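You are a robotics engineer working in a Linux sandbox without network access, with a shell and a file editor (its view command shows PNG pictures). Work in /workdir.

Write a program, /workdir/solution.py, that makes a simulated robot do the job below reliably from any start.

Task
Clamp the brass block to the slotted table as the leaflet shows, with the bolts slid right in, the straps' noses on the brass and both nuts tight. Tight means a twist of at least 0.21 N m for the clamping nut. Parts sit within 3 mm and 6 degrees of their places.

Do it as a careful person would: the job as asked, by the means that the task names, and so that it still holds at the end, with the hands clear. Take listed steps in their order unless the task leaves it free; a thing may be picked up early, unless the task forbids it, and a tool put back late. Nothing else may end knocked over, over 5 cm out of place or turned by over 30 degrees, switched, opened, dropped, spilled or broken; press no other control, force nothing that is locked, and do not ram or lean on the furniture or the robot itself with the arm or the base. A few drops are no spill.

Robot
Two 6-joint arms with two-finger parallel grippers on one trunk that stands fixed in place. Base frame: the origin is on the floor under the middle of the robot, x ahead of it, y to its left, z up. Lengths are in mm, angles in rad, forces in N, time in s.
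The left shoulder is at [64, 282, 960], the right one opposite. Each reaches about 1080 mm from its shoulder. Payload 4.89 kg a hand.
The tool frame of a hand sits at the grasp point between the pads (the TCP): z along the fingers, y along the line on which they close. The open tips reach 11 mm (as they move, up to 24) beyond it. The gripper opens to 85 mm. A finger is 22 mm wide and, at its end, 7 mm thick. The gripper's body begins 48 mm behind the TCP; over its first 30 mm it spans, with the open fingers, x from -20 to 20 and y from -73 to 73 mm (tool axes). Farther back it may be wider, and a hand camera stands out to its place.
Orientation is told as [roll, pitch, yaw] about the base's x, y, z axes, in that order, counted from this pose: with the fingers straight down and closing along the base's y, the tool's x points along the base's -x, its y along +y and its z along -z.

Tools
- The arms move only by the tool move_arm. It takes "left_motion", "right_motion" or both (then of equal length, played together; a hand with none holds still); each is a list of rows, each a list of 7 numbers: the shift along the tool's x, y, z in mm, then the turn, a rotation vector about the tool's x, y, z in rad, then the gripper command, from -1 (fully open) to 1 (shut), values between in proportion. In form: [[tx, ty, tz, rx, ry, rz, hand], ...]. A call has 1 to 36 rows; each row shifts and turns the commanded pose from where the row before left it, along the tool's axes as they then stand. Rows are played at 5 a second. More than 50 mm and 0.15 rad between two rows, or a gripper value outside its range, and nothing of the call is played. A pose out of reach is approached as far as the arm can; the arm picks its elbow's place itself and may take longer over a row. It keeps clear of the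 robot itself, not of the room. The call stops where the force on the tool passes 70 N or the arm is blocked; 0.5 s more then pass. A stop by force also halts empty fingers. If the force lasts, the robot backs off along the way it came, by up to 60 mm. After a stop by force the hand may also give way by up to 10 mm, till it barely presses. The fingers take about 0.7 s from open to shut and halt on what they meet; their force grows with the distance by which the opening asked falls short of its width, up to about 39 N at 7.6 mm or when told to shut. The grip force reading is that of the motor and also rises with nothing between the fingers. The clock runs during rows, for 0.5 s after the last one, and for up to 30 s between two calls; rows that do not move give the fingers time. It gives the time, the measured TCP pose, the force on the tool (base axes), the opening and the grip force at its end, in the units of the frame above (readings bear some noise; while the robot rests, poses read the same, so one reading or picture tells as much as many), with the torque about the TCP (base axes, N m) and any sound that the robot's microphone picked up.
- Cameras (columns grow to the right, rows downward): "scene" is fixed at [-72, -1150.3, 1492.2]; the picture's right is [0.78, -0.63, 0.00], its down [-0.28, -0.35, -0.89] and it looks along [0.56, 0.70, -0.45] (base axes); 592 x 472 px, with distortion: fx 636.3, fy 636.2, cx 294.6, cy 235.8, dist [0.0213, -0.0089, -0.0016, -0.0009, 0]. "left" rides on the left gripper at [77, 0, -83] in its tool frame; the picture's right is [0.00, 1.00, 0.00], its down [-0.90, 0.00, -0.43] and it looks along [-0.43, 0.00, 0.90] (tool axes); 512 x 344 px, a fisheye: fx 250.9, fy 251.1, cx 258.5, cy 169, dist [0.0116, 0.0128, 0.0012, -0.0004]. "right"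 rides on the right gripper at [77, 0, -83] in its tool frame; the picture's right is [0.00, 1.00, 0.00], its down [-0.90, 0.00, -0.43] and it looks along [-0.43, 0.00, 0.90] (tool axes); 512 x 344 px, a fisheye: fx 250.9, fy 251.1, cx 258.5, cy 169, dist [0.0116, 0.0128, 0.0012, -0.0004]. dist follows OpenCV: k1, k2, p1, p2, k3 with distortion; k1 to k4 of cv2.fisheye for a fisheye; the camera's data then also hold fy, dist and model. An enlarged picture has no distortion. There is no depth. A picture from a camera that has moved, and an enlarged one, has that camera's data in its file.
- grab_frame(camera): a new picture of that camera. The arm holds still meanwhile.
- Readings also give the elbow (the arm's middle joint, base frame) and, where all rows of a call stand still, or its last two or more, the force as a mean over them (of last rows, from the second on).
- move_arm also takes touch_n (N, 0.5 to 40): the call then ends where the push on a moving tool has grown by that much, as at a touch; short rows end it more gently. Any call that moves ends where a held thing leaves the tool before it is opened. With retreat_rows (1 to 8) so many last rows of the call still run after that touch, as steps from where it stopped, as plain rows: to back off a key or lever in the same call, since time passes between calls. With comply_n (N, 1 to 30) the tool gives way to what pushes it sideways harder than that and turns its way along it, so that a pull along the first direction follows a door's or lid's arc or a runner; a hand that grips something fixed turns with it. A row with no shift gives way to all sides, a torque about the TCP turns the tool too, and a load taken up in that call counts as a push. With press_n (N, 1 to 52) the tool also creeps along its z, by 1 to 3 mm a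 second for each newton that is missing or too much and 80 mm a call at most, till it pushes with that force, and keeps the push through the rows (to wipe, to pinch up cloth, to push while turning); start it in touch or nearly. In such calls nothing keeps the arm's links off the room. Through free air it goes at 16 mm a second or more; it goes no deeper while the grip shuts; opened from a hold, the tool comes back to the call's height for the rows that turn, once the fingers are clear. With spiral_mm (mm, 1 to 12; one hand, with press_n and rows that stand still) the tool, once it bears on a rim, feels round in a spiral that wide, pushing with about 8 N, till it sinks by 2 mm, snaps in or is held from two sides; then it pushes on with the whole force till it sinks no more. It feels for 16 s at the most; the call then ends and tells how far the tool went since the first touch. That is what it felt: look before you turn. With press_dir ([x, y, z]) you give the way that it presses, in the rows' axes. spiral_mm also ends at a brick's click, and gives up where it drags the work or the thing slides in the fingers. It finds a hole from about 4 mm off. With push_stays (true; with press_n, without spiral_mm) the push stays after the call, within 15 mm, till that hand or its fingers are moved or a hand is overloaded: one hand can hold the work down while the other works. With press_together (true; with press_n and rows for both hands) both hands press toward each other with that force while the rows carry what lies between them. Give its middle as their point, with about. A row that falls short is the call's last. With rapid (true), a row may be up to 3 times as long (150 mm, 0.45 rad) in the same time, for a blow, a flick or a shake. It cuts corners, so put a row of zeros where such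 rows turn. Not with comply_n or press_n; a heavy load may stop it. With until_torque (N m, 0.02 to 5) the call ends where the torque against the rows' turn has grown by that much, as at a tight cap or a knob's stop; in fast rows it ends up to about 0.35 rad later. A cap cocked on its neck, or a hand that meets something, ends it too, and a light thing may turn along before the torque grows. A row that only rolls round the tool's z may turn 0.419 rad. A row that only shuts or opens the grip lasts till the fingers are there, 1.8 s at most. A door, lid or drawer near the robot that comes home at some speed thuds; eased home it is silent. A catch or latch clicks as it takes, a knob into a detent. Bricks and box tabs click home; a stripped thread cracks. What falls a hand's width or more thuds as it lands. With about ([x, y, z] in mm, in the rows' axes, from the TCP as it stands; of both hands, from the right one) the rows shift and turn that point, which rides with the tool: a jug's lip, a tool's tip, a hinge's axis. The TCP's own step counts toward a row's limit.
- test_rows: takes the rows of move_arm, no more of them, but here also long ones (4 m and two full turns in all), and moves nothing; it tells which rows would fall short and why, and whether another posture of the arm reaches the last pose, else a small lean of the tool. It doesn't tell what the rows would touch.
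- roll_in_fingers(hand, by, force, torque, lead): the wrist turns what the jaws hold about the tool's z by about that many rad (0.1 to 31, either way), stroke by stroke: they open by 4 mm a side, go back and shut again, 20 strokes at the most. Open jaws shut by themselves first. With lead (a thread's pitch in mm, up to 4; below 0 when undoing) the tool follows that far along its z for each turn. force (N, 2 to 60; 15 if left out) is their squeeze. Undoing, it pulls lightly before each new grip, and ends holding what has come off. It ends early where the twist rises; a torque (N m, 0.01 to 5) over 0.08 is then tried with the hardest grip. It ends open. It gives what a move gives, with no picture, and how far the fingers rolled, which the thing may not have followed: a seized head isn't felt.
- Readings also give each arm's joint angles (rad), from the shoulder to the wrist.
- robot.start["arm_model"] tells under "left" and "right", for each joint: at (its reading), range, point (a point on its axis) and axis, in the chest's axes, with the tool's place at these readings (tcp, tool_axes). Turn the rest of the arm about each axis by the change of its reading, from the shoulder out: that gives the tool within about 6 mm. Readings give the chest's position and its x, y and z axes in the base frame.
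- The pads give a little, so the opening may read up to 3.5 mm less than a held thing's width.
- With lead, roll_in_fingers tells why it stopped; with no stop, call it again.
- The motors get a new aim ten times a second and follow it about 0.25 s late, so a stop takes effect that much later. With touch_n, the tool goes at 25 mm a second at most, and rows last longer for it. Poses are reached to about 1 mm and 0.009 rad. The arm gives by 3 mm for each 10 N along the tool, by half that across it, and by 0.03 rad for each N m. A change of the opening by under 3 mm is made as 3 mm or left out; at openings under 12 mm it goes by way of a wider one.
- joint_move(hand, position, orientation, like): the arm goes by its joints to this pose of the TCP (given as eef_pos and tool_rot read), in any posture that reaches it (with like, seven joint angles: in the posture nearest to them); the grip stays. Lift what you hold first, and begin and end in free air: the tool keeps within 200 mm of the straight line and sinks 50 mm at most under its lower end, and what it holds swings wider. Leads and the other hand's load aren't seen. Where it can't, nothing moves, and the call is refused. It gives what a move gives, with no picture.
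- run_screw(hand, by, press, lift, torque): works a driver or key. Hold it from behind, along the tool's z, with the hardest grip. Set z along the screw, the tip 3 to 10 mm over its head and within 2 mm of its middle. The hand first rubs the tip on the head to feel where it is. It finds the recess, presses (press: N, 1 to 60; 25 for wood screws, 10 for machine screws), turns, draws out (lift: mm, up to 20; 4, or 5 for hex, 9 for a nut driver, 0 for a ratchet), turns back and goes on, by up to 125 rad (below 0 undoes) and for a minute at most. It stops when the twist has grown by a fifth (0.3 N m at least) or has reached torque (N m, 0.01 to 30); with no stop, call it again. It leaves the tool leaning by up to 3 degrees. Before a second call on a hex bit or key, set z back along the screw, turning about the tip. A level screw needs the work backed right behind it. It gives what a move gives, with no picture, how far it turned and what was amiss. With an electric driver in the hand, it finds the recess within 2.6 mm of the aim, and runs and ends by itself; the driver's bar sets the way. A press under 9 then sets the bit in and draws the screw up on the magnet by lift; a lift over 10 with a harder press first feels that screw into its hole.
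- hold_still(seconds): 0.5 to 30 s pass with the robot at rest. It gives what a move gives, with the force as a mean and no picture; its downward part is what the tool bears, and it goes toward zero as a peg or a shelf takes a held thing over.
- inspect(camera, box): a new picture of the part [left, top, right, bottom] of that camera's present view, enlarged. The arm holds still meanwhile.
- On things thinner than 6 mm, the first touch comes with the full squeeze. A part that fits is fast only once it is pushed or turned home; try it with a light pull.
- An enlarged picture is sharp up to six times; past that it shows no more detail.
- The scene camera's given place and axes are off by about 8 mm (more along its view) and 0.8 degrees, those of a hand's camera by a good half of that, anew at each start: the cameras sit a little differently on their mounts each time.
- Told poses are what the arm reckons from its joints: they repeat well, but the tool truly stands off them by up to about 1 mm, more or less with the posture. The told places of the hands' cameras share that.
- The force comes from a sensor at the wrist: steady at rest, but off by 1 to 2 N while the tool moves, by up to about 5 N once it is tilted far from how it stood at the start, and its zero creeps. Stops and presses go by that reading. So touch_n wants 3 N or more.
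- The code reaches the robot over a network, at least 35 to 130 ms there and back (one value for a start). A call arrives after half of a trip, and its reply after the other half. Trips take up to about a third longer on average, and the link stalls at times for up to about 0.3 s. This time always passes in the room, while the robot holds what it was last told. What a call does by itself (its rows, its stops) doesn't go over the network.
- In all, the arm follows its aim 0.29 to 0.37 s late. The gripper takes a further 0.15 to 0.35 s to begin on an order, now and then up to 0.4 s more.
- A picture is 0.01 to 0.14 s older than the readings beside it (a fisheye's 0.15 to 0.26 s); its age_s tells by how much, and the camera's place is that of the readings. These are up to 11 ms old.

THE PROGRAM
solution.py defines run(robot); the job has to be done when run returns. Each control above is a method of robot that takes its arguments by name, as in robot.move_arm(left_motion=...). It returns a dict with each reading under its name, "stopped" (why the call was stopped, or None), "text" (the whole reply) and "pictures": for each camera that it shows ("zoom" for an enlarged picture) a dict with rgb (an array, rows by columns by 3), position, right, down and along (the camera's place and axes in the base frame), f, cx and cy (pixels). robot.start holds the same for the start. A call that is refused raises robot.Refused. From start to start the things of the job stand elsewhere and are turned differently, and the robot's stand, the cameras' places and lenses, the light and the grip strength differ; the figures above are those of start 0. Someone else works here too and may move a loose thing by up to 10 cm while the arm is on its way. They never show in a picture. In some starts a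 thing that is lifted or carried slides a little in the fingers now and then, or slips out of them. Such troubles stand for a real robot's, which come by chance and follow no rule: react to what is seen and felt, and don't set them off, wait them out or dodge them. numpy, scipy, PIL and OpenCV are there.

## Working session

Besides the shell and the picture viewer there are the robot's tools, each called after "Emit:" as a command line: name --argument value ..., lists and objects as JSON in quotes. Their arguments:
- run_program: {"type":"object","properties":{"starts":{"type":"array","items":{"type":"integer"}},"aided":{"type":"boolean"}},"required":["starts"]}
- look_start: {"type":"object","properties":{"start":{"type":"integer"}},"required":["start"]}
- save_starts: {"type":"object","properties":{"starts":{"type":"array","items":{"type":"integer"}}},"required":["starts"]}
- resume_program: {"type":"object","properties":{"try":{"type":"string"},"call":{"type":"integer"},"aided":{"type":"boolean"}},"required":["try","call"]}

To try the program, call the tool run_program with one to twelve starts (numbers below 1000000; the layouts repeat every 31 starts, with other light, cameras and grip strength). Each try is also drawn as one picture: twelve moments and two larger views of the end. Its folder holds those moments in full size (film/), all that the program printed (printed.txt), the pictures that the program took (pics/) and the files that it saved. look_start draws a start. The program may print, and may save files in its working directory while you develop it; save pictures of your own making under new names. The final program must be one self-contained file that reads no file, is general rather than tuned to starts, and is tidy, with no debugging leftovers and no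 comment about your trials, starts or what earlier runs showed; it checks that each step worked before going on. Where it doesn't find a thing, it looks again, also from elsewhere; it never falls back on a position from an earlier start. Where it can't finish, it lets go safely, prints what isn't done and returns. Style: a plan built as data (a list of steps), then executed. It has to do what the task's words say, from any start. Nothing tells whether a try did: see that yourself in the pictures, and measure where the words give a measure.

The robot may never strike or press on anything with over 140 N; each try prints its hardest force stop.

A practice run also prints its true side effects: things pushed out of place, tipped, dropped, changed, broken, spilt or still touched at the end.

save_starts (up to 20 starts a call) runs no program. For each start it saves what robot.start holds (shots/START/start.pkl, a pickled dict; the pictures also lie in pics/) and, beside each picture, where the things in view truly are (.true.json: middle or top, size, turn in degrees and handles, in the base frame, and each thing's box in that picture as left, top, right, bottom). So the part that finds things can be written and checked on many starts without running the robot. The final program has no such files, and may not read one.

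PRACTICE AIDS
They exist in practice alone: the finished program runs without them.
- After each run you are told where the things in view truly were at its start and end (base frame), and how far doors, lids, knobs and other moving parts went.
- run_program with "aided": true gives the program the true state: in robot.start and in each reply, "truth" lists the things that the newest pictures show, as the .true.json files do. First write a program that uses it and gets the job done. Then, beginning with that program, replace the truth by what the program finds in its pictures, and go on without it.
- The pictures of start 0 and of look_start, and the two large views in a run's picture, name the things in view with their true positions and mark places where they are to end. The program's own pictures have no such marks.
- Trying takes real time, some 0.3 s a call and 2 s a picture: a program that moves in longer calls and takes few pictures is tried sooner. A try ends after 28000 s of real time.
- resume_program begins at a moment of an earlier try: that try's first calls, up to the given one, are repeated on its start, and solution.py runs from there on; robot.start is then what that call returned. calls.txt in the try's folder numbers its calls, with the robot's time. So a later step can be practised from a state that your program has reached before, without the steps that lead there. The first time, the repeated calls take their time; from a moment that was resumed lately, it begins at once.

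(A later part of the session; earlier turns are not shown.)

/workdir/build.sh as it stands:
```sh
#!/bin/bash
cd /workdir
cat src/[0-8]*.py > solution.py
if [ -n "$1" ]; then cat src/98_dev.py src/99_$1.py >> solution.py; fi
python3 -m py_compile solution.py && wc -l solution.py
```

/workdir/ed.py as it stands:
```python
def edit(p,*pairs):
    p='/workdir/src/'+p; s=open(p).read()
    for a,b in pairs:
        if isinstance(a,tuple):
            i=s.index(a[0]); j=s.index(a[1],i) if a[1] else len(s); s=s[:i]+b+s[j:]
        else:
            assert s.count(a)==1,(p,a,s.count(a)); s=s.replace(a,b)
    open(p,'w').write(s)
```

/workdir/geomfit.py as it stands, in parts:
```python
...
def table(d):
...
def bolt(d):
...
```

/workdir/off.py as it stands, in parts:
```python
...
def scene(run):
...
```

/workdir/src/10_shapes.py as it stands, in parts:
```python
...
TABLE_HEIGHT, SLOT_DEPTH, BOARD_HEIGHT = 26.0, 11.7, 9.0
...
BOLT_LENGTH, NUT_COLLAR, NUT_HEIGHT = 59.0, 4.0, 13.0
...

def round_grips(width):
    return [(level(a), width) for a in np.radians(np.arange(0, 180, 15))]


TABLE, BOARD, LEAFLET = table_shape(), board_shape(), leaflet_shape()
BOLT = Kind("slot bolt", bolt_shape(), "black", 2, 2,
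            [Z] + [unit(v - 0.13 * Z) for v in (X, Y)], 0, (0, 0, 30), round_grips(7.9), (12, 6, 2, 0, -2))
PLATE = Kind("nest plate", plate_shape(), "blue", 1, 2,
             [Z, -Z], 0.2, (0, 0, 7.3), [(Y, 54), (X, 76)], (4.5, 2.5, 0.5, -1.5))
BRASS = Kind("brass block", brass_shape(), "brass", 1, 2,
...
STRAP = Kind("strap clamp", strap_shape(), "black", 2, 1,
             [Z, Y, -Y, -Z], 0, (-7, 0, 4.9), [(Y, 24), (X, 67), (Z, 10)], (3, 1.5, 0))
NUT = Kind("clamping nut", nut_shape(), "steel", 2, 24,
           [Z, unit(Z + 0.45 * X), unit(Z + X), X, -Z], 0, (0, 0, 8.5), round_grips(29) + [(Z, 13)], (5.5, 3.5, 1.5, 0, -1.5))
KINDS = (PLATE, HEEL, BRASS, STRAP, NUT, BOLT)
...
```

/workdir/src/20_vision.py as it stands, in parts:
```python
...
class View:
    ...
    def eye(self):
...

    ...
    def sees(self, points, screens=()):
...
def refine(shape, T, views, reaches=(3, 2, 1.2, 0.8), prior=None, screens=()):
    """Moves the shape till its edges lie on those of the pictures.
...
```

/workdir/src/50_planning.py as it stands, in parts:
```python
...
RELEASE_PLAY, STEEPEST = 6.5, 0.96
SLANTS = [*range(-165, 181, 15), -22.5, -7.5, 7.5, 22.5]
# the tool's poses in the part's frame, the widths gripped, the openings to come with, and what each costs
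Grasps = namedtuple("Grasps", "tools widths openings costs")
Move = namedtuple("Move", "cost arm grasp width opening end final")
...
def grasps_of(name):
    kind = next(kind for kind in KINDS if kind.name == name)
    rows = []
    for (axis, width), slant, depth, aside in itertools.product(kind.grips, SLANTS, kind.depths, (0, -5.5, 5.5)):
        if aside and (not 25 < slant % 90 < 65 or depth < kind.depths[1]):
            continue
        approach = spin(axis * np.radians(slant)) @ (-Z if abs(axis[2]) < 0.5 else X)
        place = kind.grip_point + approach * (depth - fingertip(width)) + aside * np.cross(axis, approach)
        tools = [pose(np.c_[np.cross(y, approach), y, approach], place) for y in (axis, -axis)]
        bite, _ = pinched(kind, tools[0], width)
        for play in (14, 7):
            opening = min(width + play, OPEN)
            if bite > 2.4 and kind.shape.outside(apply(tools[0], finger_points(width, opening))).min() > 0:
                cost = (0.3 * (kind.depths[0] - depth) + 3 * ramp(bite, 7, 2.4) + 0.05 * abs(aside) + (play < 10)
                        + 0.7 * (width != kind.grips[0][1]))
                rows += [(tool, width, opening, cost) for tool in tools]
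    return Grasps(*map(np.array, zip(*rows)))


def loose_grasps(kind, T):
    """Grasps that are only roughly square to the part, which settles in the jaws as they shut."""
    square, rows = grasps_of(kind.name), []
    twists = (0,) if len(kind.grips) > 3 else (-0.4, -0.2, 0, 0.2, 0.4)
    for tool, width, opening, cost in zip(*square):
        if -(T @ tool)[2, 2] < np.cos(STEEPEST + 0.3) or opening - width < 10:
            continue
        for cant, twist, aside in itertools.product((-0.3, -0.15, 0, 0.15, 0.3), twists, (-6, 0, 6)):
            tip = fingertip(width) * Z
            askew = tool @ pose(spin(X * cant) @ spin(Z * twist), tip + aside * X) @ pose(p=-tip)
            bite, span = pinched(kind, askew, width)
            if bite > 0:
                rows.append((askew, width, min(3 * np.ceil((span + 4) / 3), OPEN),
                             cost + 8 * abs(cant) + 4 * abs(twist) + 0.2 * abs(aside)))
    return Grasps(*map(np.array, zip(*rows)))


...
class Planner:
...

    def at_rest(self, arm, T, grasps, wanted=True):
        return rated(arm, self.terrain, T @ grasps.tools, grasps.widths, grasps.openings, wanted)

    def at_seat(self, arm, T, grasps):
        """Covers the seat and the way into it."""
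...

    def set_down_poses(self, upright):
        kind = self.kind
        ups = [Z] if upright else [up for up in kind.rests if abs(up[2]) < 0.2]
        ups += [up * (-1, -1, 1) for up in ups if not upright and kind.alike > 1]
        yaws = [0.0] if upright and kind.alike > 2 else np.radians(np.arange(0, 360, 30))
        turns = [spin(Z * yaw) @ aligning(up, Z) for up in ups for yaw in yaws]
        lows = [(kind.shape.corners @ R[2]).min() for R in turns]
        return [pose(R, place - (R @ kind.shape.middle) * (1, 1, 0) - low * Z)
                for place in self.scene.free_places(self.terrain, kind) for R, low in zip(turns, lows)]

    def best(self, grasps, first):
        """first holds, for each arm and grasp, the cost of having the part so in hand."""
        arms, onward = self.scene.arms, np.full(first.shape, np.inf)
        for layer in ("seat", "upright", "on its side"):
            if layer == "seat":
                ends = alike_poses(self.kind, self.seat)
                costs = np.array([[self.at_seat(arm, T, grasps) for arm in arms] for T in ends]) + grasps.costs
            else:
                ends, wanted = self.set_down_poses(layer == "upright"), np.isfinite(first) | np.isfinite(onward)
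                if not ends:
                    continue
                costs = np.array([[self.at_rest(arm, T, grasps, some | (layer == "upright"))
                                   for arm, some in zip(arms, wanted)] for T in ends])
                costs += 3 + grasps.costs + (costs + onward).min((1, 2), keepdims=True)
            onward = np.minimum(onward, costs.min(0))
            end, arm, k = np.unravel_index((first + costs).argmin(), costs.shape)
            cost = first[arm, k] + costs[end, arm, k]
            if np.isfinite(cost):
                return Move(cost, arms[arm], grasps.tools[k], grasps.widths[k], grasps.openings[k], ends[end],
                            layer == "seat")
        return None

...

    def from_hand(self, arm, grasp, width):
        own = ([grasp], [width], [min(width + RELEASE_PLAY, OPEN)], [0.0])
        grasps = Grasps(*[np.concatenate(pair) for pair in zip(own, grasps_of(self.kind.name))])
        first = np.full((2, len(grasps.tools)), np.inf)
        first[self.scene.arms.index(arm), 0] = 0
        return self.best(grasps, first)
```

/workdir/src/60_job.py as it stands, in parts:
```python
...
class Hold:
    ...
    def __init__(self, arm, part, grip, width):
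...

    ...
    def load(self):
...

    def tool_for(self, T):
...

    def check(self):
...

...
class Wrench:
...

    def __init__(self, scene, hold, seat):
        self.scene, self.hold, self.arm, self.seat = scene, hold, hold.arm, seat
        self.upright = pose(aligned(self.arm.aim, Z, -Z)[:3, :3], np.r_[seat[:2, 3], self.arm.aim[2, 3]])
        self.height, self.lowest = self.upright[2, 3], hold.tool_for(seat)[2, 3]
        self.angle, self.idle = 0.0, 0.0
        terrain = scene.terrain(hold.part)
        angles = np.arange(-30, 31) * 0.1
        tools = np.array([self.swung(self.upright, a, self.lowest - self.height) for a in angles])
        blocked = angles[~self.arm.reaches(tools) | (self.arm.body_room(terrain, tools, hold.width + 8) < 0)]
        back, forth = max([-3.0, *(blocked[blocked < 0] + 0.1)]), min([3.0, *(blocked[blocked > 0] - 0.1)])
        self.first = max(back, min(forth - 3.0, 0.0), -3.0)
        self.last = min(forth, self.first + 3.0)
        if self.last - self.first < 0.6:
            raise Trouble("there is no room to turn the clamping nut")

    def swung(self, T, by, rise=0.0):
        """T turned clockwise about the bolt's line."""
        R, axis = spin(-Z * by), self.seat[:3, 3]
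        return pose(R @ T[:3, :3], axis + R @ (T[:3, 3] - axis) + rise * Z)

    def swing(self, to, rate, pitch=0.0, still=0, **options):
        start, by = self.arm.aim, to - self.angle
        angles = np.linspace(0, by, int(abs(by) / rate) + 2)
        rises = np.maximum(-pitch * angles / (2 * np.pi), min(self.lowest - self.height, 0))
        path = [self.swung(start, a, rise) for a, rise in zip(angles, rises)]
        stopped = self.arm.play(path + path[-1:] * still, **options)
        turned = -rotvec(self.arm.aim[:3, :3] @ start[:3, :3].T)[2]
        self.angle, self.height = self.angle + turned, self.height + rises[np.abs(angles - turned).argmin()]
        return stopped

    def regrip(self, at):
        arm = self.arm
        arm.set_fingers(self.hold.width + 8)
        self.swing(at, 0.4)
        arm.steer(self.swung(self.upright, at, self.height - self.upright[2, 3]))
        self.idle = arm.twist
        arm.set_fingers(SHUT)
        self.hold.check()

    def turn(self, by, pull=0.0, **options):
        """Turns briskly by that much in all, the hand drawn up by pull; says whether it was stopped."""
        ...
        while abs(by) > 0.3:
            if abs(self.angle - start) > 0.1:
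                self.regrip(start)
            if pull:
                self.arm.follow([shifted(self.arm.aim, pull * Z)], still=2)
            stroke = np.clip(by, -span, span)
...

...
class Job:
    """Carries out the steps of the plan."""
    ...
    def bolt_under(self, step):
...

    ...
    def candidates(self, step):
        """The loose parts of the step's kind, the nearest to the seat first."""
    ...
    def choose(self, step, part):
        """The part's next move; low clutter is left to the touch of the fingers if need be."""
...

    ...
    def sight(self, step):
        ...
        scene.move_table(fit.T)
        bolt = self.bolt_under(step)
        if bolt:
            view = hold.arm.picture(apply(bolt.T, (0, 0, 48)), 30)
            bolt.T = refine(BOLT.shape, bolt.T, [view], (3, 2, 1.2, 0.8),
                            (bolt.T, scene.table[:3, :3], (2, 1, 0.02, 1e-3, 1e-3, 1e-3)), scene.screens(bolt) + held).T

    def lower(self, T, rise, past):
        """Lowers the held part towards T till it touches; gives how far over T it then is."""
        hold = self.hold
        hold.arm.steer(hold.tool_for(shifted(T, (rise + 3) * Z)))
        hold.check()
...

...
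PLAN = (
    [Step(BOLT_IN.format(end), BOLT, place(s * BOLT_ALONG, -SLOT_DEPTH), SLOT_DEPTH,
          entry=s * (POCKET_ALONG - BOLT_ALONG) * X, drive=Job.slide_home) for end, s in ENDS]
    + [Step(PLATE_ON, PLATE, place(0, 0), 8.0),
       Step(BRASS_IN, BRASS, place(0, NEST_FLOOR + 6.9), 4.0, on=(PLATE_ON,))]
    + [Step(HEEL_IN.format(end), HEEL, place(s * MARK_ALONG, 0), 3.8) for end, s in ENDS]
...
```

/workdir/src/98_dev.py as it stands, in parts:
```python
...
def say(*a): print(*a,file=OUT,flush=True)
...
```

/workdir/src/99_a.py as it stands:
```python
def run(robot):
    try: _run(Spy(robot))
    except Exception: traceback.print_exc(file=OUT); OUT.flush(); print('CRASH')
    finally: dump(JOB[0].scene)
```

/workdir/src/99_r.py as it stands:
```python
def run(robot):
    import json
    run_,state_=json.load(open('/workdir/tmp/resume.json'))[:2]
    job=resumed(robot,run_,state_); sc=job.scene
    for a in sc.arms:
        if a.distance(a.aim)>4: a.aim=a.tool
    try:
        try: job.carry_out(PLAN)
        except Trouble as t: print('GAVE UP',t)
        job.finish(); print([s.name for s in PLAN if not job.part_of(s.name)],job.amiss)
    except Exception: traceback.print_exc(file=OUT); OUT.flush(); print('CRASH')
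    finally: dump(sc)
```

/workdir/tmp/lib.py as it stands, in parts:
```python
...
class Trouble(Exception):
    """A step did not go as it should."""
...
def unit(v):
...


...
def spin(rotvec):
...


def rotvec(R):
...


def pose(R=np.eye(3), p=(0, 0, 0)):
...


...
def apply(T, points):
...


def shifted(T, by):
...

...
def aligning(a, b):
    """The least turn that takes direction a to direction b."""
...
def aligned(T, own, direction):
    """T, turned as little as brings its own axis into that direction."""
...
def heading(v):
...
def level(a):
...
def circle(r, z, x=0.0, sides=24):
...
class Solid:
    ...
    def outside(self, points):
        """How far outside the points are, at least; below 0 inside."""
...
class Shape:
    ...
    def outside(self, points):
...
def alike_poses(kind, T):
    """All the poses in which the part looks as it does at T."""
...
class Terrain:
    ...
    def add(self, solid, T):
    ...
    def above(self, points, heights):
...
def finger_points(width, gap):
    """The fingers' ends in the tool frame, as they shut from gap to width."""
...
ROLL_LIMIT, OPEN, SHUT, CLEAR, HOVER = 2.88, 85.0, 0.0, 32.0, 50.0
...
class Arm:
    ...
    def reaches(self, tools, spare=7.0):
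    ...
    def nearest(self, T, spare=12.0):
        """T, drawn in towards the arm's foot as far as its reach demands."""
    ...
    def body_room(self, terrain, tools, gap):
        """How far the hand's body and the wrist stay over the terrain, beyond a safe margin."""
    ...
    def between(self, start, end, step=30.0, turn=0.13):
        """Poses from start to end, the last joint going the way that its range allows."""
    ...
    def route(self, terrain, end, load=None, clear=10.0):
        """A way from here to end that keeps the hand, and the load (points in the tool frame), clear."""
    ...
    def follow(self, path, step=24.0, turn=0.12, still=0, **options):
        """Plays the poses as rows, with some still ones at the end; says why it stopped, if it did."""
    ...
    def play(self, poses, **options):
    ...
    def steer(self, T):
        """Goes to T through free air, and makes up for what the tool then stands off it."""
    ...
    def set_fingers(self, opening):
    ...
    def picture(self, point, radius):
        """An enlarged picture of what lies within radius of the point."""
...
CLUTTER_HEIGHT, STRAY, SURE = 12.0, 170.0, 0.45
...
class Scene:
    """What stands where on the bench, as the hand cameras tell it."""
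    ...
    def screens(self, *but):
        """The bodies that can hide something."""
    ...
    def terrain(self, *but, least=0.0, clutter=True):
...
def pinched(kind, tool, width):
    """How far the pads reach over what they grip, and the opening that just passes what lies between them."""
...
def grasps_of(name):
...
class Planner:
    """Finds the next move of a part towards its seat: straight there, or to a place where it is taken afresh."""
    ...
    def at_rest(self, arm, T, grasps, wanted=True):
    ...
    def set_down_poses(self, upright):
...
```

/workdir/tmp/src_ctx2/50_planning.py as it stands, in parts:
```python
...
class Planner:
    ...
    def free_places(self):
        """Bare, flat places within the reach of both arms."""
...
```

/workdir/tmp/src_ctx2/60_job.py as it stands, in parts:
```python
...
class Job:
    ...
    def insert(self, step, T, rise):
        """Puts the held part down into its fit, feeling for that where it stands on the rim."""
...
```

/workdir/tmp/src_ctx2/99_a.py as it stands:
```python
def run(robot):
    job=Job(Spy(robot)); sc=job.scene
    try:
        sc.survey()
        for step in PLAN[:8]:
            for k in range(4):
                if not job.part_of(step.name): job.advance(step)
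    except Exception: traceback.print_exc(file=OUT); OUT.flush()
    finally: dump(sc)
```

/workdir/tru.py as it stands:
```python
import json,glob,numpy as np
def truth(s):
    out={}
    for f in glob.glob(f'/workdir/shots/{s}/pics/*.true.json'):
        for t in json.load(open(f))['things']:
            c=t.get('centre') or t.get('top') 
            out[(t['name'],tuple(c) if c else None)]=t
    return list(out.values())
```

View /workdir/tmp/t.png

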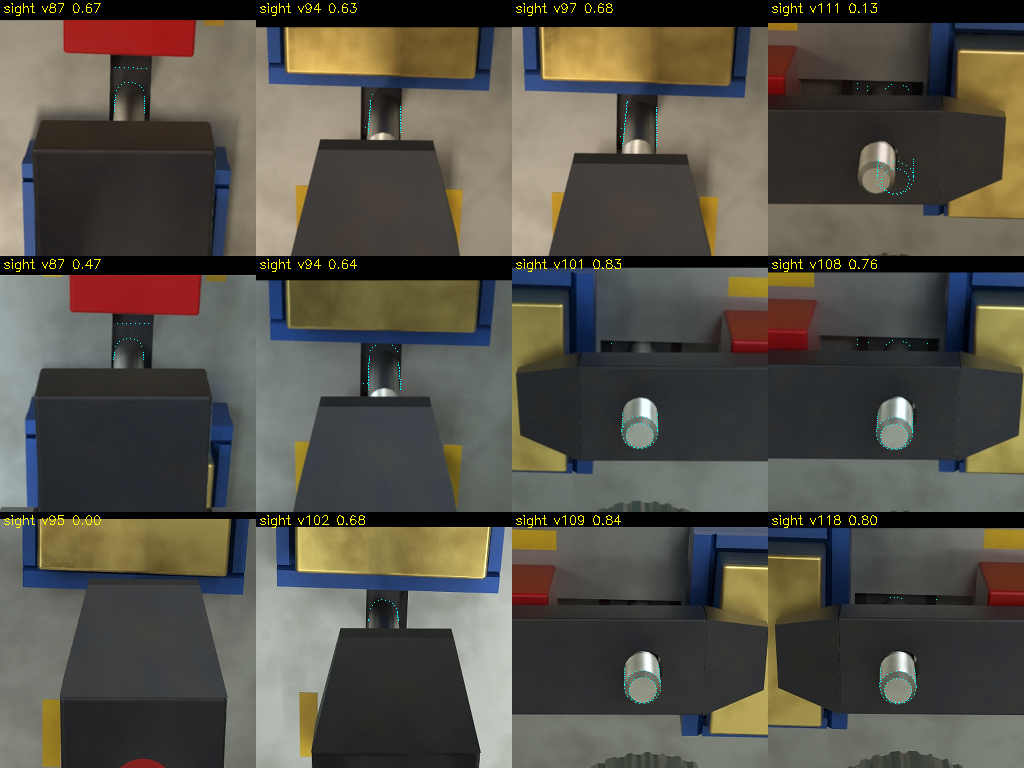

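```bash
cd /workdir; cat > tmp/e1.py <<'EOF'
import sys; sys.path.insert(0,'/workdir')
from ed import edit
edit('60_job.py',
(('''        bolt = self.bolt_under(step)
        if bolt:
            view = hold''','''    def lower('''),
'''        bolt = self.bolt_under(step)
        if bolt and view.sees(apply(bolt.T, circle(6, BOLT_LENGTH, sides=6)), held).all():
            view = hold.arm.picture(apply(bolt.T, (0, 0, 48)), 30)
            seeds = [shifted(bolt.T, along * scene.table[:3, 0]) for along in (0, -3, 3)]
            fit = max((refine(BOLT.shape, T, [view], (3, 2, 1.2, 0.8),
                              (T, scene.table[:3, :3], (2, 1, 0.02, 1e-3, 1e-3, 1e-3)), scene.screens(bolt) + held)
                       for T in seeds), key=lambda fit: fit.score)
            bolt.T = fit.T if fit.score > SURE else bolt.T

'''),
(('''    def __init__(self, scene, hold, seat):
        self.scene, self.hold, self.arm''','''    def turn(self, by, pull'''),
'''    def __init__(self, scene, hold, seat):
        self.hold, self.arm = hold, hold.arm
        self.upright, self.line = aligned(self.arm.aim, Z, -Z)[:3, :3], seat[:2, 3]
        self.height, self.lowest = self.arm.aim[2, 3], hold.tool_for(seat)[2, 3]
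        self.angle, self.idle = 0.0, 0.0
        angles = np.arange(-30, 31) * 0.1
        tools = np.array([self.station(a, self.lowest) for a in angles])
        room = self.arm.body_room(scene.terrain(hold.part), tools, hold.width + 8)
        blocked = angles[~self.arm.reaches(tools) | (room < 0)]
        back, forth = max([-3.0, *(blocked[blocked < 0] + 0.1)]), min([3.0, *(blocked[blocked > 0] - 0.1)])
        self.first = max(back, min(forth - 3.0, 0.0))
        self.last = min(forth, self.first + 3.0)
        if self.last - self.first < 0.6:
            raise Trouble("there is no room to turn the clamping nut")

    def station(self, turned, height):
        """The tool's pose on the bolt's line, turned clockwise by that much."""
        return pose(self.upright @ spin(Z * turned), np.r_[self.line, height])

    def swing(self, to, rate, pitch=0.0, still=0, **options):
        start, by = self.arm.aim, to - self.angle
        angles = np.linspace(0, by, int(abs(by) / rate) + 2)
        sinks = np.minimum(pitch * angles / (2 * np.pi), max(self.height - self.lowest, 0))
        path = [start @ pose(spin(Z * a), sink * Z) for a, sink in zip(angles, sinks)]
        stopped = self.arm.play(path + path[-1:] * still, **options)
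        turned = rotvec(start[:3, :3].T @ self.arm.aim[:3, :3])[2]
        self.angle, self.height = self.angle + turned, self.height - sinks[np.abs(angles - turned).argmin()]
        return stopped

    def regrip(self, at):
        arm = self.arm
        arm.set_fingers(self.hold.width + 8)
        self.swing(at, 0.4)
        arm.steer(self.station(at, self.height))
        self.angle, self.idle = at, arm.twist
        arm.set_fingers(SHUT)
        self.hold.check()

'''),
('''            if abs(self.angle - start) > 0.1:
                self.regrip(start)
''','''            self.regrip(start)
'''))
EOF
python3 tmp/e1.py; ./build.sh a
cat >> off.py <<'EOF'
def job_at(run,state):
    d=pickle.load(open('runs/%s/%s'%(run,state),'rb'))
    class R: start=pickle.load(open('/workdir/shots/0/start.pkl','rb'))
    job=Job(R); sc=job.scene
    sc.table,sc.board,sc.leaflet,sc.bench=d['table'],d['board'],d['leaflet'],d['bench']
    for p,(n,T),seat in zip(sc.parts,d['parts'],d['seats']): p.T,p.seat=T,seat
    sc.clutter=d['clutter']*np.float32(CLUTTER_HEIGHT); sc.bare=d['bare']
    return job
def stable(shape):
    """(up direction, basin radius) of the hull's stable faces"""
    h=ConvexHull(shape.corners); out=[]
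    P=np.array(list(itertools.product(*[np.linspace(a,b,25) for a,b in zip(shape.corners.min(0),shape.corners.max(0))])))
    com=P[shape.outside(P)<=0].mean(0)
    for e in np.unique(h.equations.round(3),axis=0):
        on=shape.corners[np.abs(shape.corners@e[:3]+e[3])<.05]; R=aligning(e[:3],Z)
        try: h2=ConvexHull((on@R.T)[:,:2])
        except Exception: continue
        m=-(h2.equations[:,:2]@(R@com)[:2]+h2.equations[:,2]).max(); ht=-(com@e[:3]+e[3])
        if m>0: out.append((-e[:3],np.degrees(np.arctan2(m,ht))))
    return out
EOF
cat > tmp/s1.py <<'EOF'
import sys; sys.path.insert(0,'/workdir')
from off import *
for k in KINDS:
    print(k.name,[(str(u),round(a)) for u,a in stable(k.shape) if u[1]>=-.01 and (k.alike==1 or u[0]>=-.01) and (k is not NUT or abs(u[1])<.07)])
    g=grasps_of(k.name); sl=np.degrees(np.arccos(np.clip(-g.tools[:,2,2],-1,1))).round()
    print('   ',len(sl),sorted(Counter(zip(g.widths.astype(int).tolist(),sl.astype(int).tolist())).items()))
EOF
python3 tmp/s1.py
```

```text
2019 solution.py
nest plate [('[1. 0. 0.]', 9), ('[-0.  1.  0.]', 12), ('[0. 0. 1.]', 78), ('[ 0. -0. -1.]', 73)]
    1280 [((54, 0), 16), ((54, 8), 32), ((54, 15), 32), ((54, 23), 32), ((54, 30), 64), ((54, 45), 64), ((54, 60), 64), ((54, 75), 32), ((54, 90), 32), ((54, 105), 32), ((54, 120), 64), ((54, 135), 64), ((54, 150), 64), ((54, 165), 32), ((54, 180), 16), ((76, 0), 16), ((76, 8), 32), ((76, 15), 32), ((76, 23), 32), ((76, 30), 64), ((76, 45), 64), ((76, 60), 64), ((76, 75), 32), ((76, 90), 32), ((76, 105), 32), ((76, 120), 64), ((76, 135), 64), ((76, 150), 64), ((76, 165), 32), ((76, 180), 16)]
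heel block [('[1. 0. 0.]', 52), ('[-0.  1. -0.]', 34), ('[0.   0.32 0.95]', 5), ('[-0. -0.  1.]', 14), ('[ 0.  0. -1.]', 38)]
    1280 [((20, 0), 16), ((20, 8), 32), ((20, 15), 32), ((20, 23), 32), ((20, 30), 64), ((20, 45), 64), ((20, 60), 64), ((20, 75), 32), ((20, 90), 32), ((20, 105), 32), ((20, 120), 64), ((20, 135), 64), ((20, 150), 64), ((20, 165), 32), ((20, 180), 16), ((30, 0), 16), ((30, 8), 32), ((30, 15), 32), ((30, 23), 32), ((30, 30), 64), ((30, 45), 64), ((30, 60), 64), ((30, 75), 32), ((30, 90), 32), ((30, 105), 32), ((30, 120), 64), ((30, 135), 64), ((30, 150), 64), ((30, 165), 32), ((30, 180), 16)]
brass block [('[1. 0. 0.]', 12), ('[-0.  1. -0.]', 17), ('[0. 0. 1.]', 73), ('[ 0.  0. -1.]', 73)]
    1280 [((44, 0), 16), ((44, 8), 32), ((44, 15), 32), ((44, 23), 32), ((44, 30), 64), ((44, 45), 64), ((44, 60), 64), ((44, 75), 32), ((44, 90), 32), ((44, 105), 32), ((44, 120), 64), ((44, 135), 64), ((44, 150), 64), ((44, 165), 32), ((44, 180), 16), ((64, 0), 16), ((64, 8), 32), ((64, 15), 32), ((64, 23), 32), ((64, 30), 64), ((64, 45), 64), ((64, 60), 64), ((64, 75), 32), ((64, 90), 32), ((64, 105), 32), ((64, 120), 64), ((64, 135), 64), ((64, 150), 64), ((64, 165), 32), ((64, 180), 16)]
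strap clamp [('[1. 0. 0.]', 9), ('[0. 1. 0.]', 22), ('[0. 0. 1.]', 68), ('[ 0. -0. -1.]', 67)]
    1084 [((10, 90), 528), ((24, 0), 12), ((24, 8), 24), ((24, 15), 24), ((24, 23), 24), ((24, 30), 56), ((24, 45), 56), ((24, 60), 56), ((24, 75), 24), ((24, 90), 24), ((24, 105), 24), ((24, 120), 56), ((24, 135), 56), ((24, 150), 56), ((24, 165), 24), ((24, 180), 12), ((67, 165), 16), ((67, 180), 12)]
clamping nut [('[1.   0.07 0.  ]', 4), ('[ 0. -0.  1.]', 46), ('[ 0. -0. -1.]', 70)]
    8068 [((29, 0), 192), ((29, 8), 384), ((29, 15), 384), ((29, 23), 480), ((29, 30), 864), ((29, 45), 768), ((29, 60), 768), ((29, 75), 384), ((29, 90), 340), ((29, 105), 384), ((29, 120), 768), ((29, 135), 768), ((29, 150), 864), ((29, 165), 480), ((29, 180), 240)]
slot bolt [('[ 0.99 -0.   -0.14]', 35), ('[ 0.61  0.77 -0.18]', 2), ('[ 0.6   0.78 -0.19]', 1), ('[ 0.    0.99 -0.13]', 34), ('[0. 0. 1.]', 37), ('[-0.  0. -1.]', 4)]
    6640 [((7, 0), 240), ((7, 8), 480), ((7, 15), 480), ((7, 23), 480), ((7, 30), 864), ((7, 45), 864), ((7, 60), 864), ((7, 75), 384), ((7, 90), 288), ((7, 105), 384), ((7, 120), 680), ((7, 135), 208), ((7, 150), 128), ((7, 165), 160), ((7, 180), 136)]
```

```bash
cd /workdir; cat > t9.py <<'EOF'
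"""chain test: t9.py run state kindprefix n"""
from off import *
import re
run,which,n=sys.argv[1],sys.argv[2].split(','),int(sys.argv[3]); rng=np.random.default_rng(int(sys.argv[4]) if len(sys.argv)>4 else 0)
states={}
for m in re.finditer(r'^== (.*) call (\d+)',open('runs/%s/dev.txt'%run).read(),re.M): states.setdefault(m.group(1),'state%s.pkl'%m.group(2))
ATT={'slot bolt':[unit(X-.14*Z),unit(Y-.13*Z)],'nest plate':[-Z,Y,X],'brass block':[Y,X],'heel block':[X,Y,-Z,unit(Z+.34*Y)],'strap clamp':[Y,-Y,-Z],'clamping nut':[X,-Z]}
for k in KINDS:
    if not any(k.name.startswith(w) for w in which): continue
    step=next(s for s in PLAN if s.kind is k)
    for up in ATT[k.name]:
        res=[]; t0=time.time()
        for i in range(n):
            job=job_at(run,states[step.name]); sc=job.scene; part=job.candidates(step)[0]; src=part.middle; ter=sc.terrain(part,clutter=False)
            for _ in range(500):
                s=rng.uniform(0,.8); p=src*(1-s)+job.seat(step)[:3,3]*s+rng.normal(0,25,3)
                R=spin(Z*rng.uniform(0,6.28))@aligning(up,Z)@(spin(Z*rng.uniform(0,6.28)) if k is NUT else np.eye(3))
                T=pose(R,p-R@k.shape.middle); P=apply(T,k.shape.points); g=P[:,2]-ter.above(P,ter.near)
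                if np.ptp(g)<.5: break
            part.T=shifted(T,(g.mean()-apply(T,k.shape.corners)[:,2].min())*Z); chain='%d:'%(g.mean()-sc.bench+.5)
            for _ in range(5):
                m=job.choose(step,part)
                if m is None: chain+='NONE'; break
                if m.end is None: chain+='ANY'; break
                chain+='F' if m.final else ('u' if m.end[2,2]>.99 else 's')
                if m.final: break
                part.T=m.end
            res.append(chain)
        print(k.name,up,' '.join(res),'%.1fs'%((time.time()-t0)/n),flush=True)
EOF
python3 t9.py 025_start15 nest,heel,brass,strap,clamp,slot 6
```

```text
nest plate [-0. -0. -1.] 9:ANY 9:ANY 9:ANY 9:ANY 9:ANY 9:ANY 4.4sTraceback (most recent call last):
  File "/workdir/t9.py", line 22, in <module>
    m=job.choose(step,part)
  File "/workdir/tmp/lib.py", line 1684, in choose
    return next(filter(None, moves), None)
  File "/workdir/tmp/lib.py", line 1683, in <genexpr>
    moves = (way(planner) for way in (Planner.from_rest, Planner.anyhow) for planner in planners)
             ~~~^^^^^^^^^
  File "/workdir/tmp/lib.py", line 1443, in anyhow
    grasps = loose_grasps(self.kind, self.part.T)
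  File "/workdir/tmp/lib.py", line 1363, in loose_grasps
    return Grasps(*map(np.array, zip(*rows)))
TypeError: Grasps.__new__() missing 4 required positional arguments: 'tools', 'widths', 'openings', and 'costs'
```

```bash
cd /workdir; cat > tmp/s1.py <<'EOF'
import sys; sys.path.insert(0,'/workdir')
from off import *
job=job_at('025_start15','state686.pkl'); sc=job.scene; step=PLAN[8]; part=job.candidates(step)[0]; print(part.T)
pl=Planner(sc,part,step,job.seat(step)); g=grasps_of(NUT.name); sl=np.degrees(np.arccos(np.clip(-g.tools[:,2,2],-1,1))).round()
first=np.array([pl.at_rest(a,part.T,g) for a in sc.arms])
for a in (0,1): print('first',Counter(sl[np.isfinite(first[a])].tolist()))
ends=pl.set_down_poses(True); print([e[:3,3] for e in ends])
for T in ends:
    for a in (0,1):
        c=pl.at_rest(sc.arms[a],T,g); print(a,Counter(sl[np.isfinite(c)].tolist()),np.isfinite(c+first[a]).sum())
T=ends[0]; tools=T@g.tools[sl==45]; arm=sc.arms[0]
print('reach',arm.reaches(tools).mean(),'fing',(pl.terrain.room(tools,finger_points(29,43),pl.terrain.near)>.8).mean(),'body',(arm.body_room(pl.terrain,tools,43)>0).mean())
EOF
python3 tmp/s1.py
```

```text
[[  0.36  -0.9    0.25 753.18]
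 [  0.09  -0.23  -0.97 -37.43]
 [  0.93   0.37  -0.   793.9 ]
 [  0.     0.     0.     1.  ]]
first Counter({120.0: 60, 135.0: 48, 90.0: 46, 60.0: 44, 75.0: 40, 105.0: 38, 45.0: 10})
first Counter({120.0: 64, 135.0: 50, 105.0: 46, 90.0: 34, 75.0: 22, 60.0: 4})
[array([756.  , -46.  , 779.02]), array([800.  ,  50.  , 788.02]), array([754.  , -92.  , 779.02])]
0 Counter({30.0: 352, 15.0: 352, 8.0: 352, 23.0: 336, 0.0: 176, 45.0: 168}) 0
1 Counter({8.0: 352, 30.0: 344, 15.0: 330, 23.0: 256, 45.0: 182, 0.0: 176}) 0
0 Counter({8.0: 320, 30.0: 264, 15.0: 224, 23.0: 208, 0.0: 176, 45.0: 152}) 0
1 Counter({30.0: 360, 15.0: 352, 8.0: 352, 23.0: 272, 45.0: 208, 0.0: 176}) 0
0 Counter({8.0: 352, 15.0: 338, 30.0: 329, 23.0: 296, 0.0: 176, 45.0: 152}) 0
1 Counter({8.0: 352, 30.0: 286, 15.0: 254, 23.0: 220, 0.0: 176, 45.0: 168}) 0
reach 0.625 fing 0.5 body 0.3567708333333333
```

```bash
cd /workdir; cat > tmp/e1.py <<'EOF'
import sys; sys.path.insert(0,'/workdir')
from ed import edit
edit('10_shapes.py',
('''             [Z, -Z], 0.2, (0, 0, 7.3)''','''             [Z, Y, -Z], 0.2, (0, 0, 7.3)'''),
('''             [Z, Y, -Y, -Z], 0, (-7, 0, 4.9), [(Y, 24), (X, 67), (Z, 10)], (3, 1.5, 0))''',
 '''             [Z, X, Y, -Y, -Z], 0, (-7, 0, 4.9), [(Y, 24), (Z, 10)], (3, 1.5, 0))'''),
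('''round_grips(29) + [(Z, 13)], (5.5''','''round_grips(29), (5.5'''))
edit('50_planning.py',
('''kind.depths, (0, -5.5, 5.5)):''','''kind.depths, ASIDES):'''),
('''SLANTS = [*range(-165, 181, 15), -22.5, -7.5, 7.5, 22.5]
''','''SLANTS, ASIDES = [*range(-165, 181, 15), -22.5, -7.5, 7.5, 22.5], (0, -5.5, 5.5, -8, 8)
'''),
('''        yaws = [0.0] if upright and kind.alike > 2 else np.radians(np.arange(0, 360, 30))
        turns = [spin(Z * yaw) @ aligning(up, Z) for up in ups for yaw in yaws]
''','''        turns = [spin(Z * yaw) @ aligning(up, Z) for up in ups for yaw in np.radians(np.arange(0, 360, 30))]
'''),
('''                costs = np.array([[self.at_rest(arm, T, grasps, some | (layer == "upright"))
                                   for arm, some in zip(arms, wanted)] for T in ends])
''','''                wanted |= (layer == "upright") & (-grasps.tools[:, 2, 2] < np.sin(STEEPEST))
                costs = np.array([[self.at_rest(arm, T, grasps, some) for arm, some in zip(arms, wanted)] for T in ends])
'''),
('''    return Grasps(*map(np.array, zip(*rows)))


def rated''','''    return Grasps(*map(np.array, zip(*rows))) if rows else square


def rated'''))
EOF
python3 tmp/e1.py; python3 t9.py 025_start15 nest,heel,brass,strap,clamp,slot 5
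```

```text
nest plate [-0. -0. -1.] 9:suF 9:ANY 9:suF 9:suF 9:suF 4.2s
nest plate [0. 1. 0.] 9:suF 9:uF 9:uF 9:suF 9:uF 2.3s
nest plate [1. 0. 0.] 9:uF 9:ANY 9:uF 9:ANY 9:uF 3.3s
heel block [1. 0. 0.] 50:suF 26:ANY 9:uF 9:suF 0:ANY 3.3s
heel block [0. 1. 0.] 0:ANY 26:suF 26:suF 26:suF 9:suF 5.1s
heel block [-0. -0. -1.] 50:suF 9:suF 9:suF 50:suF 9:suF 6.2s
heel block [0.   0.32 0.95] 0:uF 26:uF 0:F 50:F 9:uF 1.2s
brass block [0. 1. 0.] 9:uF 9:suF 9:uF 9:uF 9:uF 1.8s
brass block [1. 0. 0.] 9:uF 9:uF 9:ANY 9:uF 9:uF 2.3s
strap clamp [0. 1. 0.] 9:ANY 9:suF 9:suF 9:ANY 9:suF 5.5s
strap clamp [-0. -1. -0.] 9:ANY 9:suF 9:suF 9:ANY 9:ANY 5.8s
strap clamp [-0. -0. -1.] 9:ANY 9:suF 9:suF 9:ANY 9:ANY 4.3s
clamping nut [1. 0. 0.] 0:ANY 0:ANY 0:ANY 50:ANY 0:uF 7.4s
clamping nut [-0. -0. -1.] 0:ANY 0:ANY 0:ANY 0:ANY 0:ANY 12.5s
slot bolt [ 0.99  0.   -0.14] 26:uF 0:suF 9:uF 9:suF 26:uF 13.5s
slot bolt [ 0.    0.99 -0.13] 26:uF 9:uF 26:uF 26:suF 9:uF 11.6s
```

```bash
cd /workdir; cat > tmp/e1.py <<'EOF'
import sys; sys.path.insert(0,'/workdir')
from ed import edit
edit('10_shapes.py',
('''round_grips(29), (5.5''','''[(Y, 29)], (5.5'''),
('''def round_grips(width):
    return [(level(a), width) for a in np.radians(np.arange(0, 180, 15))]


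''',''),
('''(0, 0, 30), round_grips(7.9), (12, 6, 2, 0, -2))''','''(0, 0, 30),
            [(level(a), 7.9) for a in np.radians(np.arange(0, 180, 15))], (12, 6, 2, 0, -2))'''))
edit('50_planning.py',
('''    twists = (0,) if len(kind.grips) > 3 else (-0.4, -0.2, 0, 0.2, 0.4)
''','''    twists = (0,) if kind in (BOLT, NUT) else (-0.4, -0.2, 0, 0.2, 0.4)
'''),
('''    def at_rest(self, arm, T, grasps, wanted=True):
        return rated(arm, self.terrain, T @ grasps.tools, grasps.widths, grasps.openings, wanted)
''','''    def at_rest(self, poses, grasps):
        """The costs for each pose of the part, arm and grasp."""
        return np.reshape([rated(arm, self.terrain, T @ grasps.tools, grasps.widths, grasps.openings)
                           for T in poses for arm in self.scene.arms], (len(poses), 2, len(grasps.tools)))
'''),
(('''    def set_down_poses(''','''    def from_hand('''),
'''    def set_down_poses(self, ups):
        shape = self.kind.shape
        turns = [spin(Z * yaw) @ aligning(up, Z) for up in ups for yaw in np.radians(np.arange(0, 360, 30))]
        return [pose(R, place - (R @ shape.middle) * (1, 1, 0) - (shape.corners @ R[2]).min() * Z)
                for place in self.scene.free_places(self.terrain, self.kind) for R in turns]

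    def stages(self, grasps):
        """Where a move may end, backwards from the seat: the poses, and the costs for each pose, arm and grasp."""
        ends = alike_poses(self.kind, self.seat)
        yield ends, np.array([[self.at_seat(arm, T, grasps) for arm in self.scene.arms] for T in ends])
        ends = self.set_down_poses([Z])
        yield ends, self.at_rest(ends, grasps)
        ends = self.set_down_poses([up for up in self.kind.rests[1:] if up[2] < 0.2])
        yield from itertools.repeat((ends, self.at_rest(ends, grasps)), 3)

    def best(self, grasps, first):
        """The first of the fewest moves to the seat; first holds the cost of each arm's having each grasp."""
        onward = np.full(first.shape, np.inf)
        for stage, (ends, costs) in enumerate(self.stages(grasps)):
            if not ends:
                break
            costs = costs + grasps.costs + (3 + (costs + onward).min((1, 2), keepdims=True) if stage else 0)
            onward = np.minimum(onward, costs.min(0))
            end, arm, k = np.unravel_index((first + costs).argmin(), costs.shape)
            cost = first[arm, k] + costs[end, arm, k]
            if np.isfinite(cost):
                return Move(cost, self.scene.arms[arm], grasps.tools[k], grasps.widths[k], grasps.openings[k],
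                            ends[end], stage == 0)
        return None

    def taken_as(self, move, poses):
        """Of the poses that look alike, takes the part to lie in the one that suits the move."""
        if move:
            tools, count = np.array(poses) @ move.grasp, len(poses)
            costs = rated(move.arm, self.terrain, tools, np.full(count, move.width), np.full(count, move.opening))
            self.part.T = poses[costs.argmin()]
        return move

    def from_rest(self):
        grasps, poses = grasps_of(self.kind.name), alike_poses(self.kind, self.part.T)
        first = self.at_rest(poses, grasps).min(0)
        return self.taken_as(self.best(grasps, first), poses) if np.isfinite(first).any() else None

    def anyhow(self):
        """A move that only gets the part out of a tight place."""
        grasps, poses = loose_grasps(self.kind, self.part.T), alike_poses(self.kind, self.part.T)
        costs = self.at_rest(poses, grasps).min(0) + grasps.costs
        arm, k = np.unravel_index(costs.argmin(), costs.shape)
        move = Move(costs[arm, k], self.scene.arms[arm], grasps.tools[k], grasps.widths[k], grasps.openings[k],
                    None, False)
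        return self.taken_as(move, poses) if np.isfinite(move.cost) else None

'''),
('''        if -(T @ tool)[2, 2] < np.cos(STEEPEST + 0.3) or opening - width < 10:
''','''        if -(poses @ tool)[:, 2, 2].min() < np.cos(STEEPEST + 0.3) or opening - width < 10:
'''),
('''def loose_grasps(kind, T):''','''def loose_grasps(kind, poses):'''),
('''        grasps, poses = loose_grasps(self.kind, self.part.T), alike_poses(self.kind, self.part.T)
''','''        poses = alike_poses(self.kind, self.part.T)
        grasps = loose_grasps(self.kind, np.array(poses))
'''))
EOF
python3 tmp/e1.py; python3 t9.py 025_start15 nest,heel,strap,clamp,slot 5
```

```text
nest plate [-0. -0. -1.] 9:suF 9:ssuF 9:suF 9:suF 9:suF 9.1s
nest plate [0. 1. 0.] 9:suF 9:uF 9:uF 9:suF 9:uF 4.8s
nest plate [1. 0. 0.] 9:uF 9:ssuF 9:uF 9:ssuF 9:uF 6.7s
heel block [1. 0. 0.] 50:suF 26:ANY 9:uF 9:suF 0:ANY 6.9s
heel block [0. 1. 0.] 0:ANY 26:suF 26:suF 26:suF 9:suF 10.7s
heel block [-0. -0. -1.] 50:suF 9:suF 9:suF 50:suF 9:suF 12.9s
heel block [0.   0.32 0.95] 0:uF 26:uF 0:F 50:F 9:uF 2.6s
strap clamp [0. 1. 0.] 9:ssuF 9:suF 9:suF 9:suF 9:ssuF 11.4s
strap clamp [-0. -1. -0.] 9:suF 9:ssuF 9:suF 9:ssuF 9:suF 10.7s
strap clamp [-0. -0. -1.] 9:ssuF 9:suF 9:ssuF 9:ssuF 9:suF 11.6s
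clamping nut [1. 0. 0.] 0:uF 0:uF 0:uF 0:suF 0:suF 4.5s
clamping nut [-0. -0. -1.] 0:ANY 0:ANY 0:ANY 0:ANY 0:ANY 8.0s
Still running in the background as job /tmp/bash_jobs.1000/e962fd99cf1e (pid 5249).
```

```bash
cd /workdir; kill -- -$(cat /tmp/bash_jobs.1000/e962fd99cf1e/pid); cat > tmp/s1.py <<'EOF'
import sys; sys.path.insert(0,'/workdir')
from off import *
job=job_at('025_start15','state551.pkl'); sc=job.scene; step=PLAN[8]; part=job.candidates(step)[0]
pl=Planner(sc,part,step,job.seat(step)); g=grasps_of(NUT.name); sl=np.degrees(np.arccos(np.clip(-g.tools[:,2,2],-1,1))).round()
for up in (Z,X,-X,-Z):
    ends=pl.set_down_poses([up]); c=pl.at_rest(ends,g).min((0,1)); print(up,Counter(sl[np.isfinite(c)].tolist()))
T=pose(aligning(-Z,Z),(0,0,13))
for t,w,o,c in zip(*[a[sl==135] for a in g]):
    if o>40 and t[1,1]>0: print(t[:3,2],'%.1f'%apply(T@t,finger_points(w,o))[:,2].min(),'%.1f'%c,np.round(pinched(NUT,t,w),1))
EOF
python3 tmp/s1.py
```

```text
[0. 0. 1.] Counter({30.0: 64, 45.0: 48, 15.0: 32, 23.0: 32, 8.0: 32, 0.0: 16})
[1. 0. 0.] Counter({60.0: 48, 120.0: 48, 45.0: 40, 135.0: 40, 75.0: 16, 90.0: 16, 105.0: 16})
[-1. -0. -0.] Counter({120.0: 48, 60.0: 48, 135.0: 40, 45.0: 40, 105.0: 16, 75.0: 16, 90.0: 12})
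[-0. -0. -1.] Counter({165.0: 24, 150.0: 16, 180.0: 16, 135.0: 8})
[0.71 0.   0.71] -5.5 0.0 [ 9.3 29.4]
[0.71 0.   0.71] -9.4 0.3 [ 9.3 29.4]
[0.71 0.   0.71] -1.6 0.3 [ 9.3 29.4]
[0.71 0.   0.71] -11.1 0.4 [ 7.4 29.4]
[0.71 0.   0.71] 0.2 0.4 [ 9.2 29.4]
[0.71 0.   0.71] -4.1 0.6 [ 7.3 29.4]
[0.71 0.   0.71] -7.9 0.9 [ 7.3 29.4]
[0.71 0.   0.71] -0.2 0.9 [ 7.3 29.4]
[0.71 0.   0.71] -9.7 1.4 [ 6.3 29.4]
[0.71 0.   0.71] 1.6 1.0 [ 7.3 29.4]
[0.71 0.   0.71] -2.6 2.3 [ 5.3 29.4]
[0.71 0.   0.71] -1.6 3.7 [ 3.8 29.4]
[-0.71  0.    0.71] -5.5 0.0 [ 9.3 29.4]
[-0.71  0.    0.71] -1.6 0.3 [ 9.3 29.4]
[-0.71  0.    0.71] -9.4 0.3 [ 9.3 29.4]
[-0.71  0.    0.71] 0.2 0.4 [ 9.2 29.4]
[-0.71  0.    0.71] -11.1 0.4 [ 7.4 29.4]
[-0.71  0.    0.71] -4.1 0.6 [ 7.3 29.4]
[-0.71  0.    0.71] -0.2 0.9 [ 7.3 29.4]
[-0.71  0.    0.71] -7.9 0.9 [ 7.3 29.4]
[-0.71  0.    0.71] 1.6 1.0 [ 7.3 29.4]
[-0.71  0.    0.71] -9.7 1.4 [ 6.3 29.4]
[-0.71  0.    0.71] -2.6 2.3 [ 5.3 29.4]
[-0.71  0.    0.71] -1.6 3.7 [ 3.8 29.4]
```

```bash
cd /workdir; cat > tmp/s1.py <<'EOF'
import sys; sys.path.insert(0,'/workdir')
from off import *
job=job_at('025_start15','state551.pkl'); sc=job.scene; step=PLAN[8]; part=job.candidates(step)[0]
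pl=Planner(sc,part,step,job.seat(step)); g=grasps_of(NUT.name); sl=np.degrees(np.arccos(np.clip(-g.tools[:,2,2],-1,1))).round()
onward=np.full((2,len(sl)),np.inf)
for stage,(ends,costs) in enumerate(pl.stages(g)):
    costs = costs + g.costs + (3 + (costs + onward).min((1, 2), keepdims=True) if stage else 0)
    onward=np.minimum(onward,costs.min(0)); print(stage,len(ends),np.isfinite(costs).any((1,2)).sum(),Counter(sl[np.isfinite(onward).any(0)].tolist()))
ends=pl.set_down_poses([X]); c=pl.at_rest(ends,g)
for T,cc in zip(ends,c): print(T[:3,3].round(),round(np.degrees(heading(T[:3,2]))),[(int(np.isfinite(cc[a][sl==45]).sum()),int(np.isfinite(cc[a][sl==135]).sum())) for a in (0,1)],end=' ; ')
T=pose(aligning(-Z,Z),(800,50,788+13)); print(); f=pl.at_rest(alike_poses(NUT,T),g).min(0); print([Counter(sl[np.isfinite(x)].tolist()) for x in f])
EOF
python3 tmp/s1.py
```

```text
0 24 24 Counter({0.0: 16})
1 36 36 Counter({30.0: 64, 45.0: 48, 15.0: 32, 23.0: 32, 8.0: 32, 0.0: 16})
2 72 22 Counter({45.0: 72, 30.0: 64, 60.0: 48, 120.0: 48, 135.0: 40, 15.0: 32, 23.0: 32, 8.0: 32, 0.0: 16, 75.0: 16, 90.0: 16, 105.0: 16})
3 72 36 Counter({45.0: 72, 30.0: 64, 60.0: 48, 120.0: 48, 135.0: 40, 15.0: 32, 23.0: 32, 8.0: 32, 0.0: 16, 75.0: 16, 90.0: 16, 105.0: 16})
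4 72 36 Counter({45.0: 72, 30.0: 64, 60.0: 48, 120.0: 48, 135.0: 40, 15.0: 32, 23.0: 32, 8.0: 32, 0.0: 16, 75.0: 16, 90.0: 16, 105.0: 16})
[762. -46. 794.] 180 [(40, 0), (40, 0)] ; [762. -43. 794.] -150 [(20, 0), (40, 0)] ; [759. -40. 794.] -120 [(40, 0), (40, 40)] ; [756. -40. 794.] -90 [(9, 28), (0, 28)] ; [753. -40. 794.] -60 [(0, 40), (0, 40)] ; [750. -43. 794.] -30 [(0, 40), (0, 20)] ; [750. -46. 794.] 0 [(0, 40), (0, 40)] ; [750. -49. 794.] 30 [(0, 20), (0, 40)] ; [753. -52. 794.] 60 [(0, 40), (40, 40)] ; [756. -52. 794.] 90 [(22, 9), (26, 0)] ; [759. -52. 794.] 120 [(40, 0), (40, 0)] ; [762. -49. 794.] 150 [(40, 0), (20, 0)] ; [806.  50. 803.] 180 [(40, 0), (40, 0)] ; [806.  53. 803.] -150 [(20, 0), (40, 0)] ; [803.  56. 803.] -120 [(40, 0), (40, 40)] ; [800.  56. 803.] -90 [(20, 0), (0, 40)] ; [797.  56. 803.] -60 [(0, 40), (0, 40)] ; [794.  53. 803.] -30 [(0, 40), (0, 20)] ; [794.  50. 803.] 0 [(0, 40), (0, 40)] ; [794.  47. 803.] 30 [(0, 20), (0, 40)] ; [797.  44. 803.] 60 [(0, 40), (40, 40)] ; [800.  44. 803.] 90 [(0, 20), (40, 0)] ; [803.  44. 803.] 120 [(40, 0), (40, 0)] ; [806.  47. 803.] 150 [(40, 0), (20, 0)] ; [760. -92. 794.] 180 [(20, 0), (40, 0)] ; [760. -89. 794.] -150 [(20, 0), (40, 0)] ; [757. -86. 794.] -120 [(40, 0), (40, 12)] ; [754. -86. 794.] -90 [(0, 40), (0, 40)] ; [751. -86. 794.] -60 [(0, 40), (0, 40)] ; [748. -89. 794.] -30 [(0, 40), (0, 20)] ; [748. -92. 794.] 0 [(0, 20), (0, 40)] ; [748. -95. 794.] 30 [(0, 20), (0, 40)] ; [751. -98. 794.] 60 [(0, 40), (12, 40)] ; [754. -98. 794.] 90 [(40, 0), (40, 0)] ; [757. -98. 794.] 120 [(40, 0), (40, 0)] ; [760. -95. 794.] 150 [(40, 0), (20, 0)] ; 
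[Counter({165.0: 24, 150.0: 16, 180.0: 16, 135.0: 8}), Counter({165.0: 24, 150.0: 16, 180.0: 16, 135.0: 8})]
```

```bash
cd /workdir; cat > tmp/e1.py <<'EOF'
import sys; sys.path.insert(0,'/workdir')
from ed import edit
edit('50_planning.py',
('''        if aside and (not 25 < slant % 90 < 65 or depth < kind.depths[1]):
            continue
''','''        oblique = np.abs(axis).max() < 0.999
        if aside and (not 25 < slant % 90 < 65 or depth < kind.depths[2]) or oblique and abs(slant) > 25:
            continue
'''))
EOF
python3 tmp/e1.py; timeout 560 python3 t9.py 025_start15 clamp,slot 4
```

```text
clamping nut [1. 0. 0.] 0:uF 0:suF 0:suF 0:uF 5.5s
clamping nut [-0. -0. -1.] 0:suF 0:suF 0:suF 0:ssuF 8.9s
slot bolt [ 0.99  0.   -0.14] 9:uF 26:uF 0:suF 9:suF 20.8s
slot bolt [ 0.    0.99 -0.13] 9:suF 26:uF 26:suF 9:suF 24.7s
```

```bash
cd /workdir; cat > src/97_drop.txt <<'EOF'
_travel=Scene.travel; DROPPED=set(); RNG=[]; PDROP=.65
def travel(self,arm,end,held=None,load=None):
    if not RNG: RNG.append(np.random.default_rng(int(abs(self.arms[0].lens['position'][0]*1000+self.arms[0].lens['f']*1e4))))
    rng=RNG[0]
    if held is not None and id(held) not in DROPPED:
        DROPPED.add(id(held))
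        if rng.random()<PDROP:
            path=arm.route(self.terrain(held,least=BOARD_HEIGHT+59),end,load); k=max(3,int(len(path)*rng.uniform(.2,.95)))
            arm.follow(path[:k],still=1); up=arm.nearest(shifted(arm.aim,(30+rng.uniform(0,25))*Z)); arm.follow([up],still=1)
            for _ in range(20):
                c=apply(up,(0,0,22)); R=spin(level(rng.uniform(0,6.28))*rng.uniform(.3,1.0)); T=pose(R@up[:3,:3],c+R@(up[:3,3]-c))
                if arm.reaches(T[None],15)[0] and arm.body_room(self.terrain(held,least=68),T[None],85)[0]>5 and -T[2,2]>.45: arm.follow(arm.between(up,T),still=2); break
            say('!! DEVDROP',held.kind.name,apply(arm.aim,(0,0,22)).round()); arm.set_fingers(min(arm.gap+25,85)); arm.follow(arm.between(arm.aim,up),still=1); arm.set_fingers(0)
            raise Trouble('dev drop')
    return _travel(self,arm,end,held,load)
Scene.travel=travel
EOF
cat src/97_drop.txt src/99_a.py > src/99_d.py; cat src/97_drop.txt src/99_r.py > src/99_rd.py; ./build.sh d
```

```text
2041 solution.py
```

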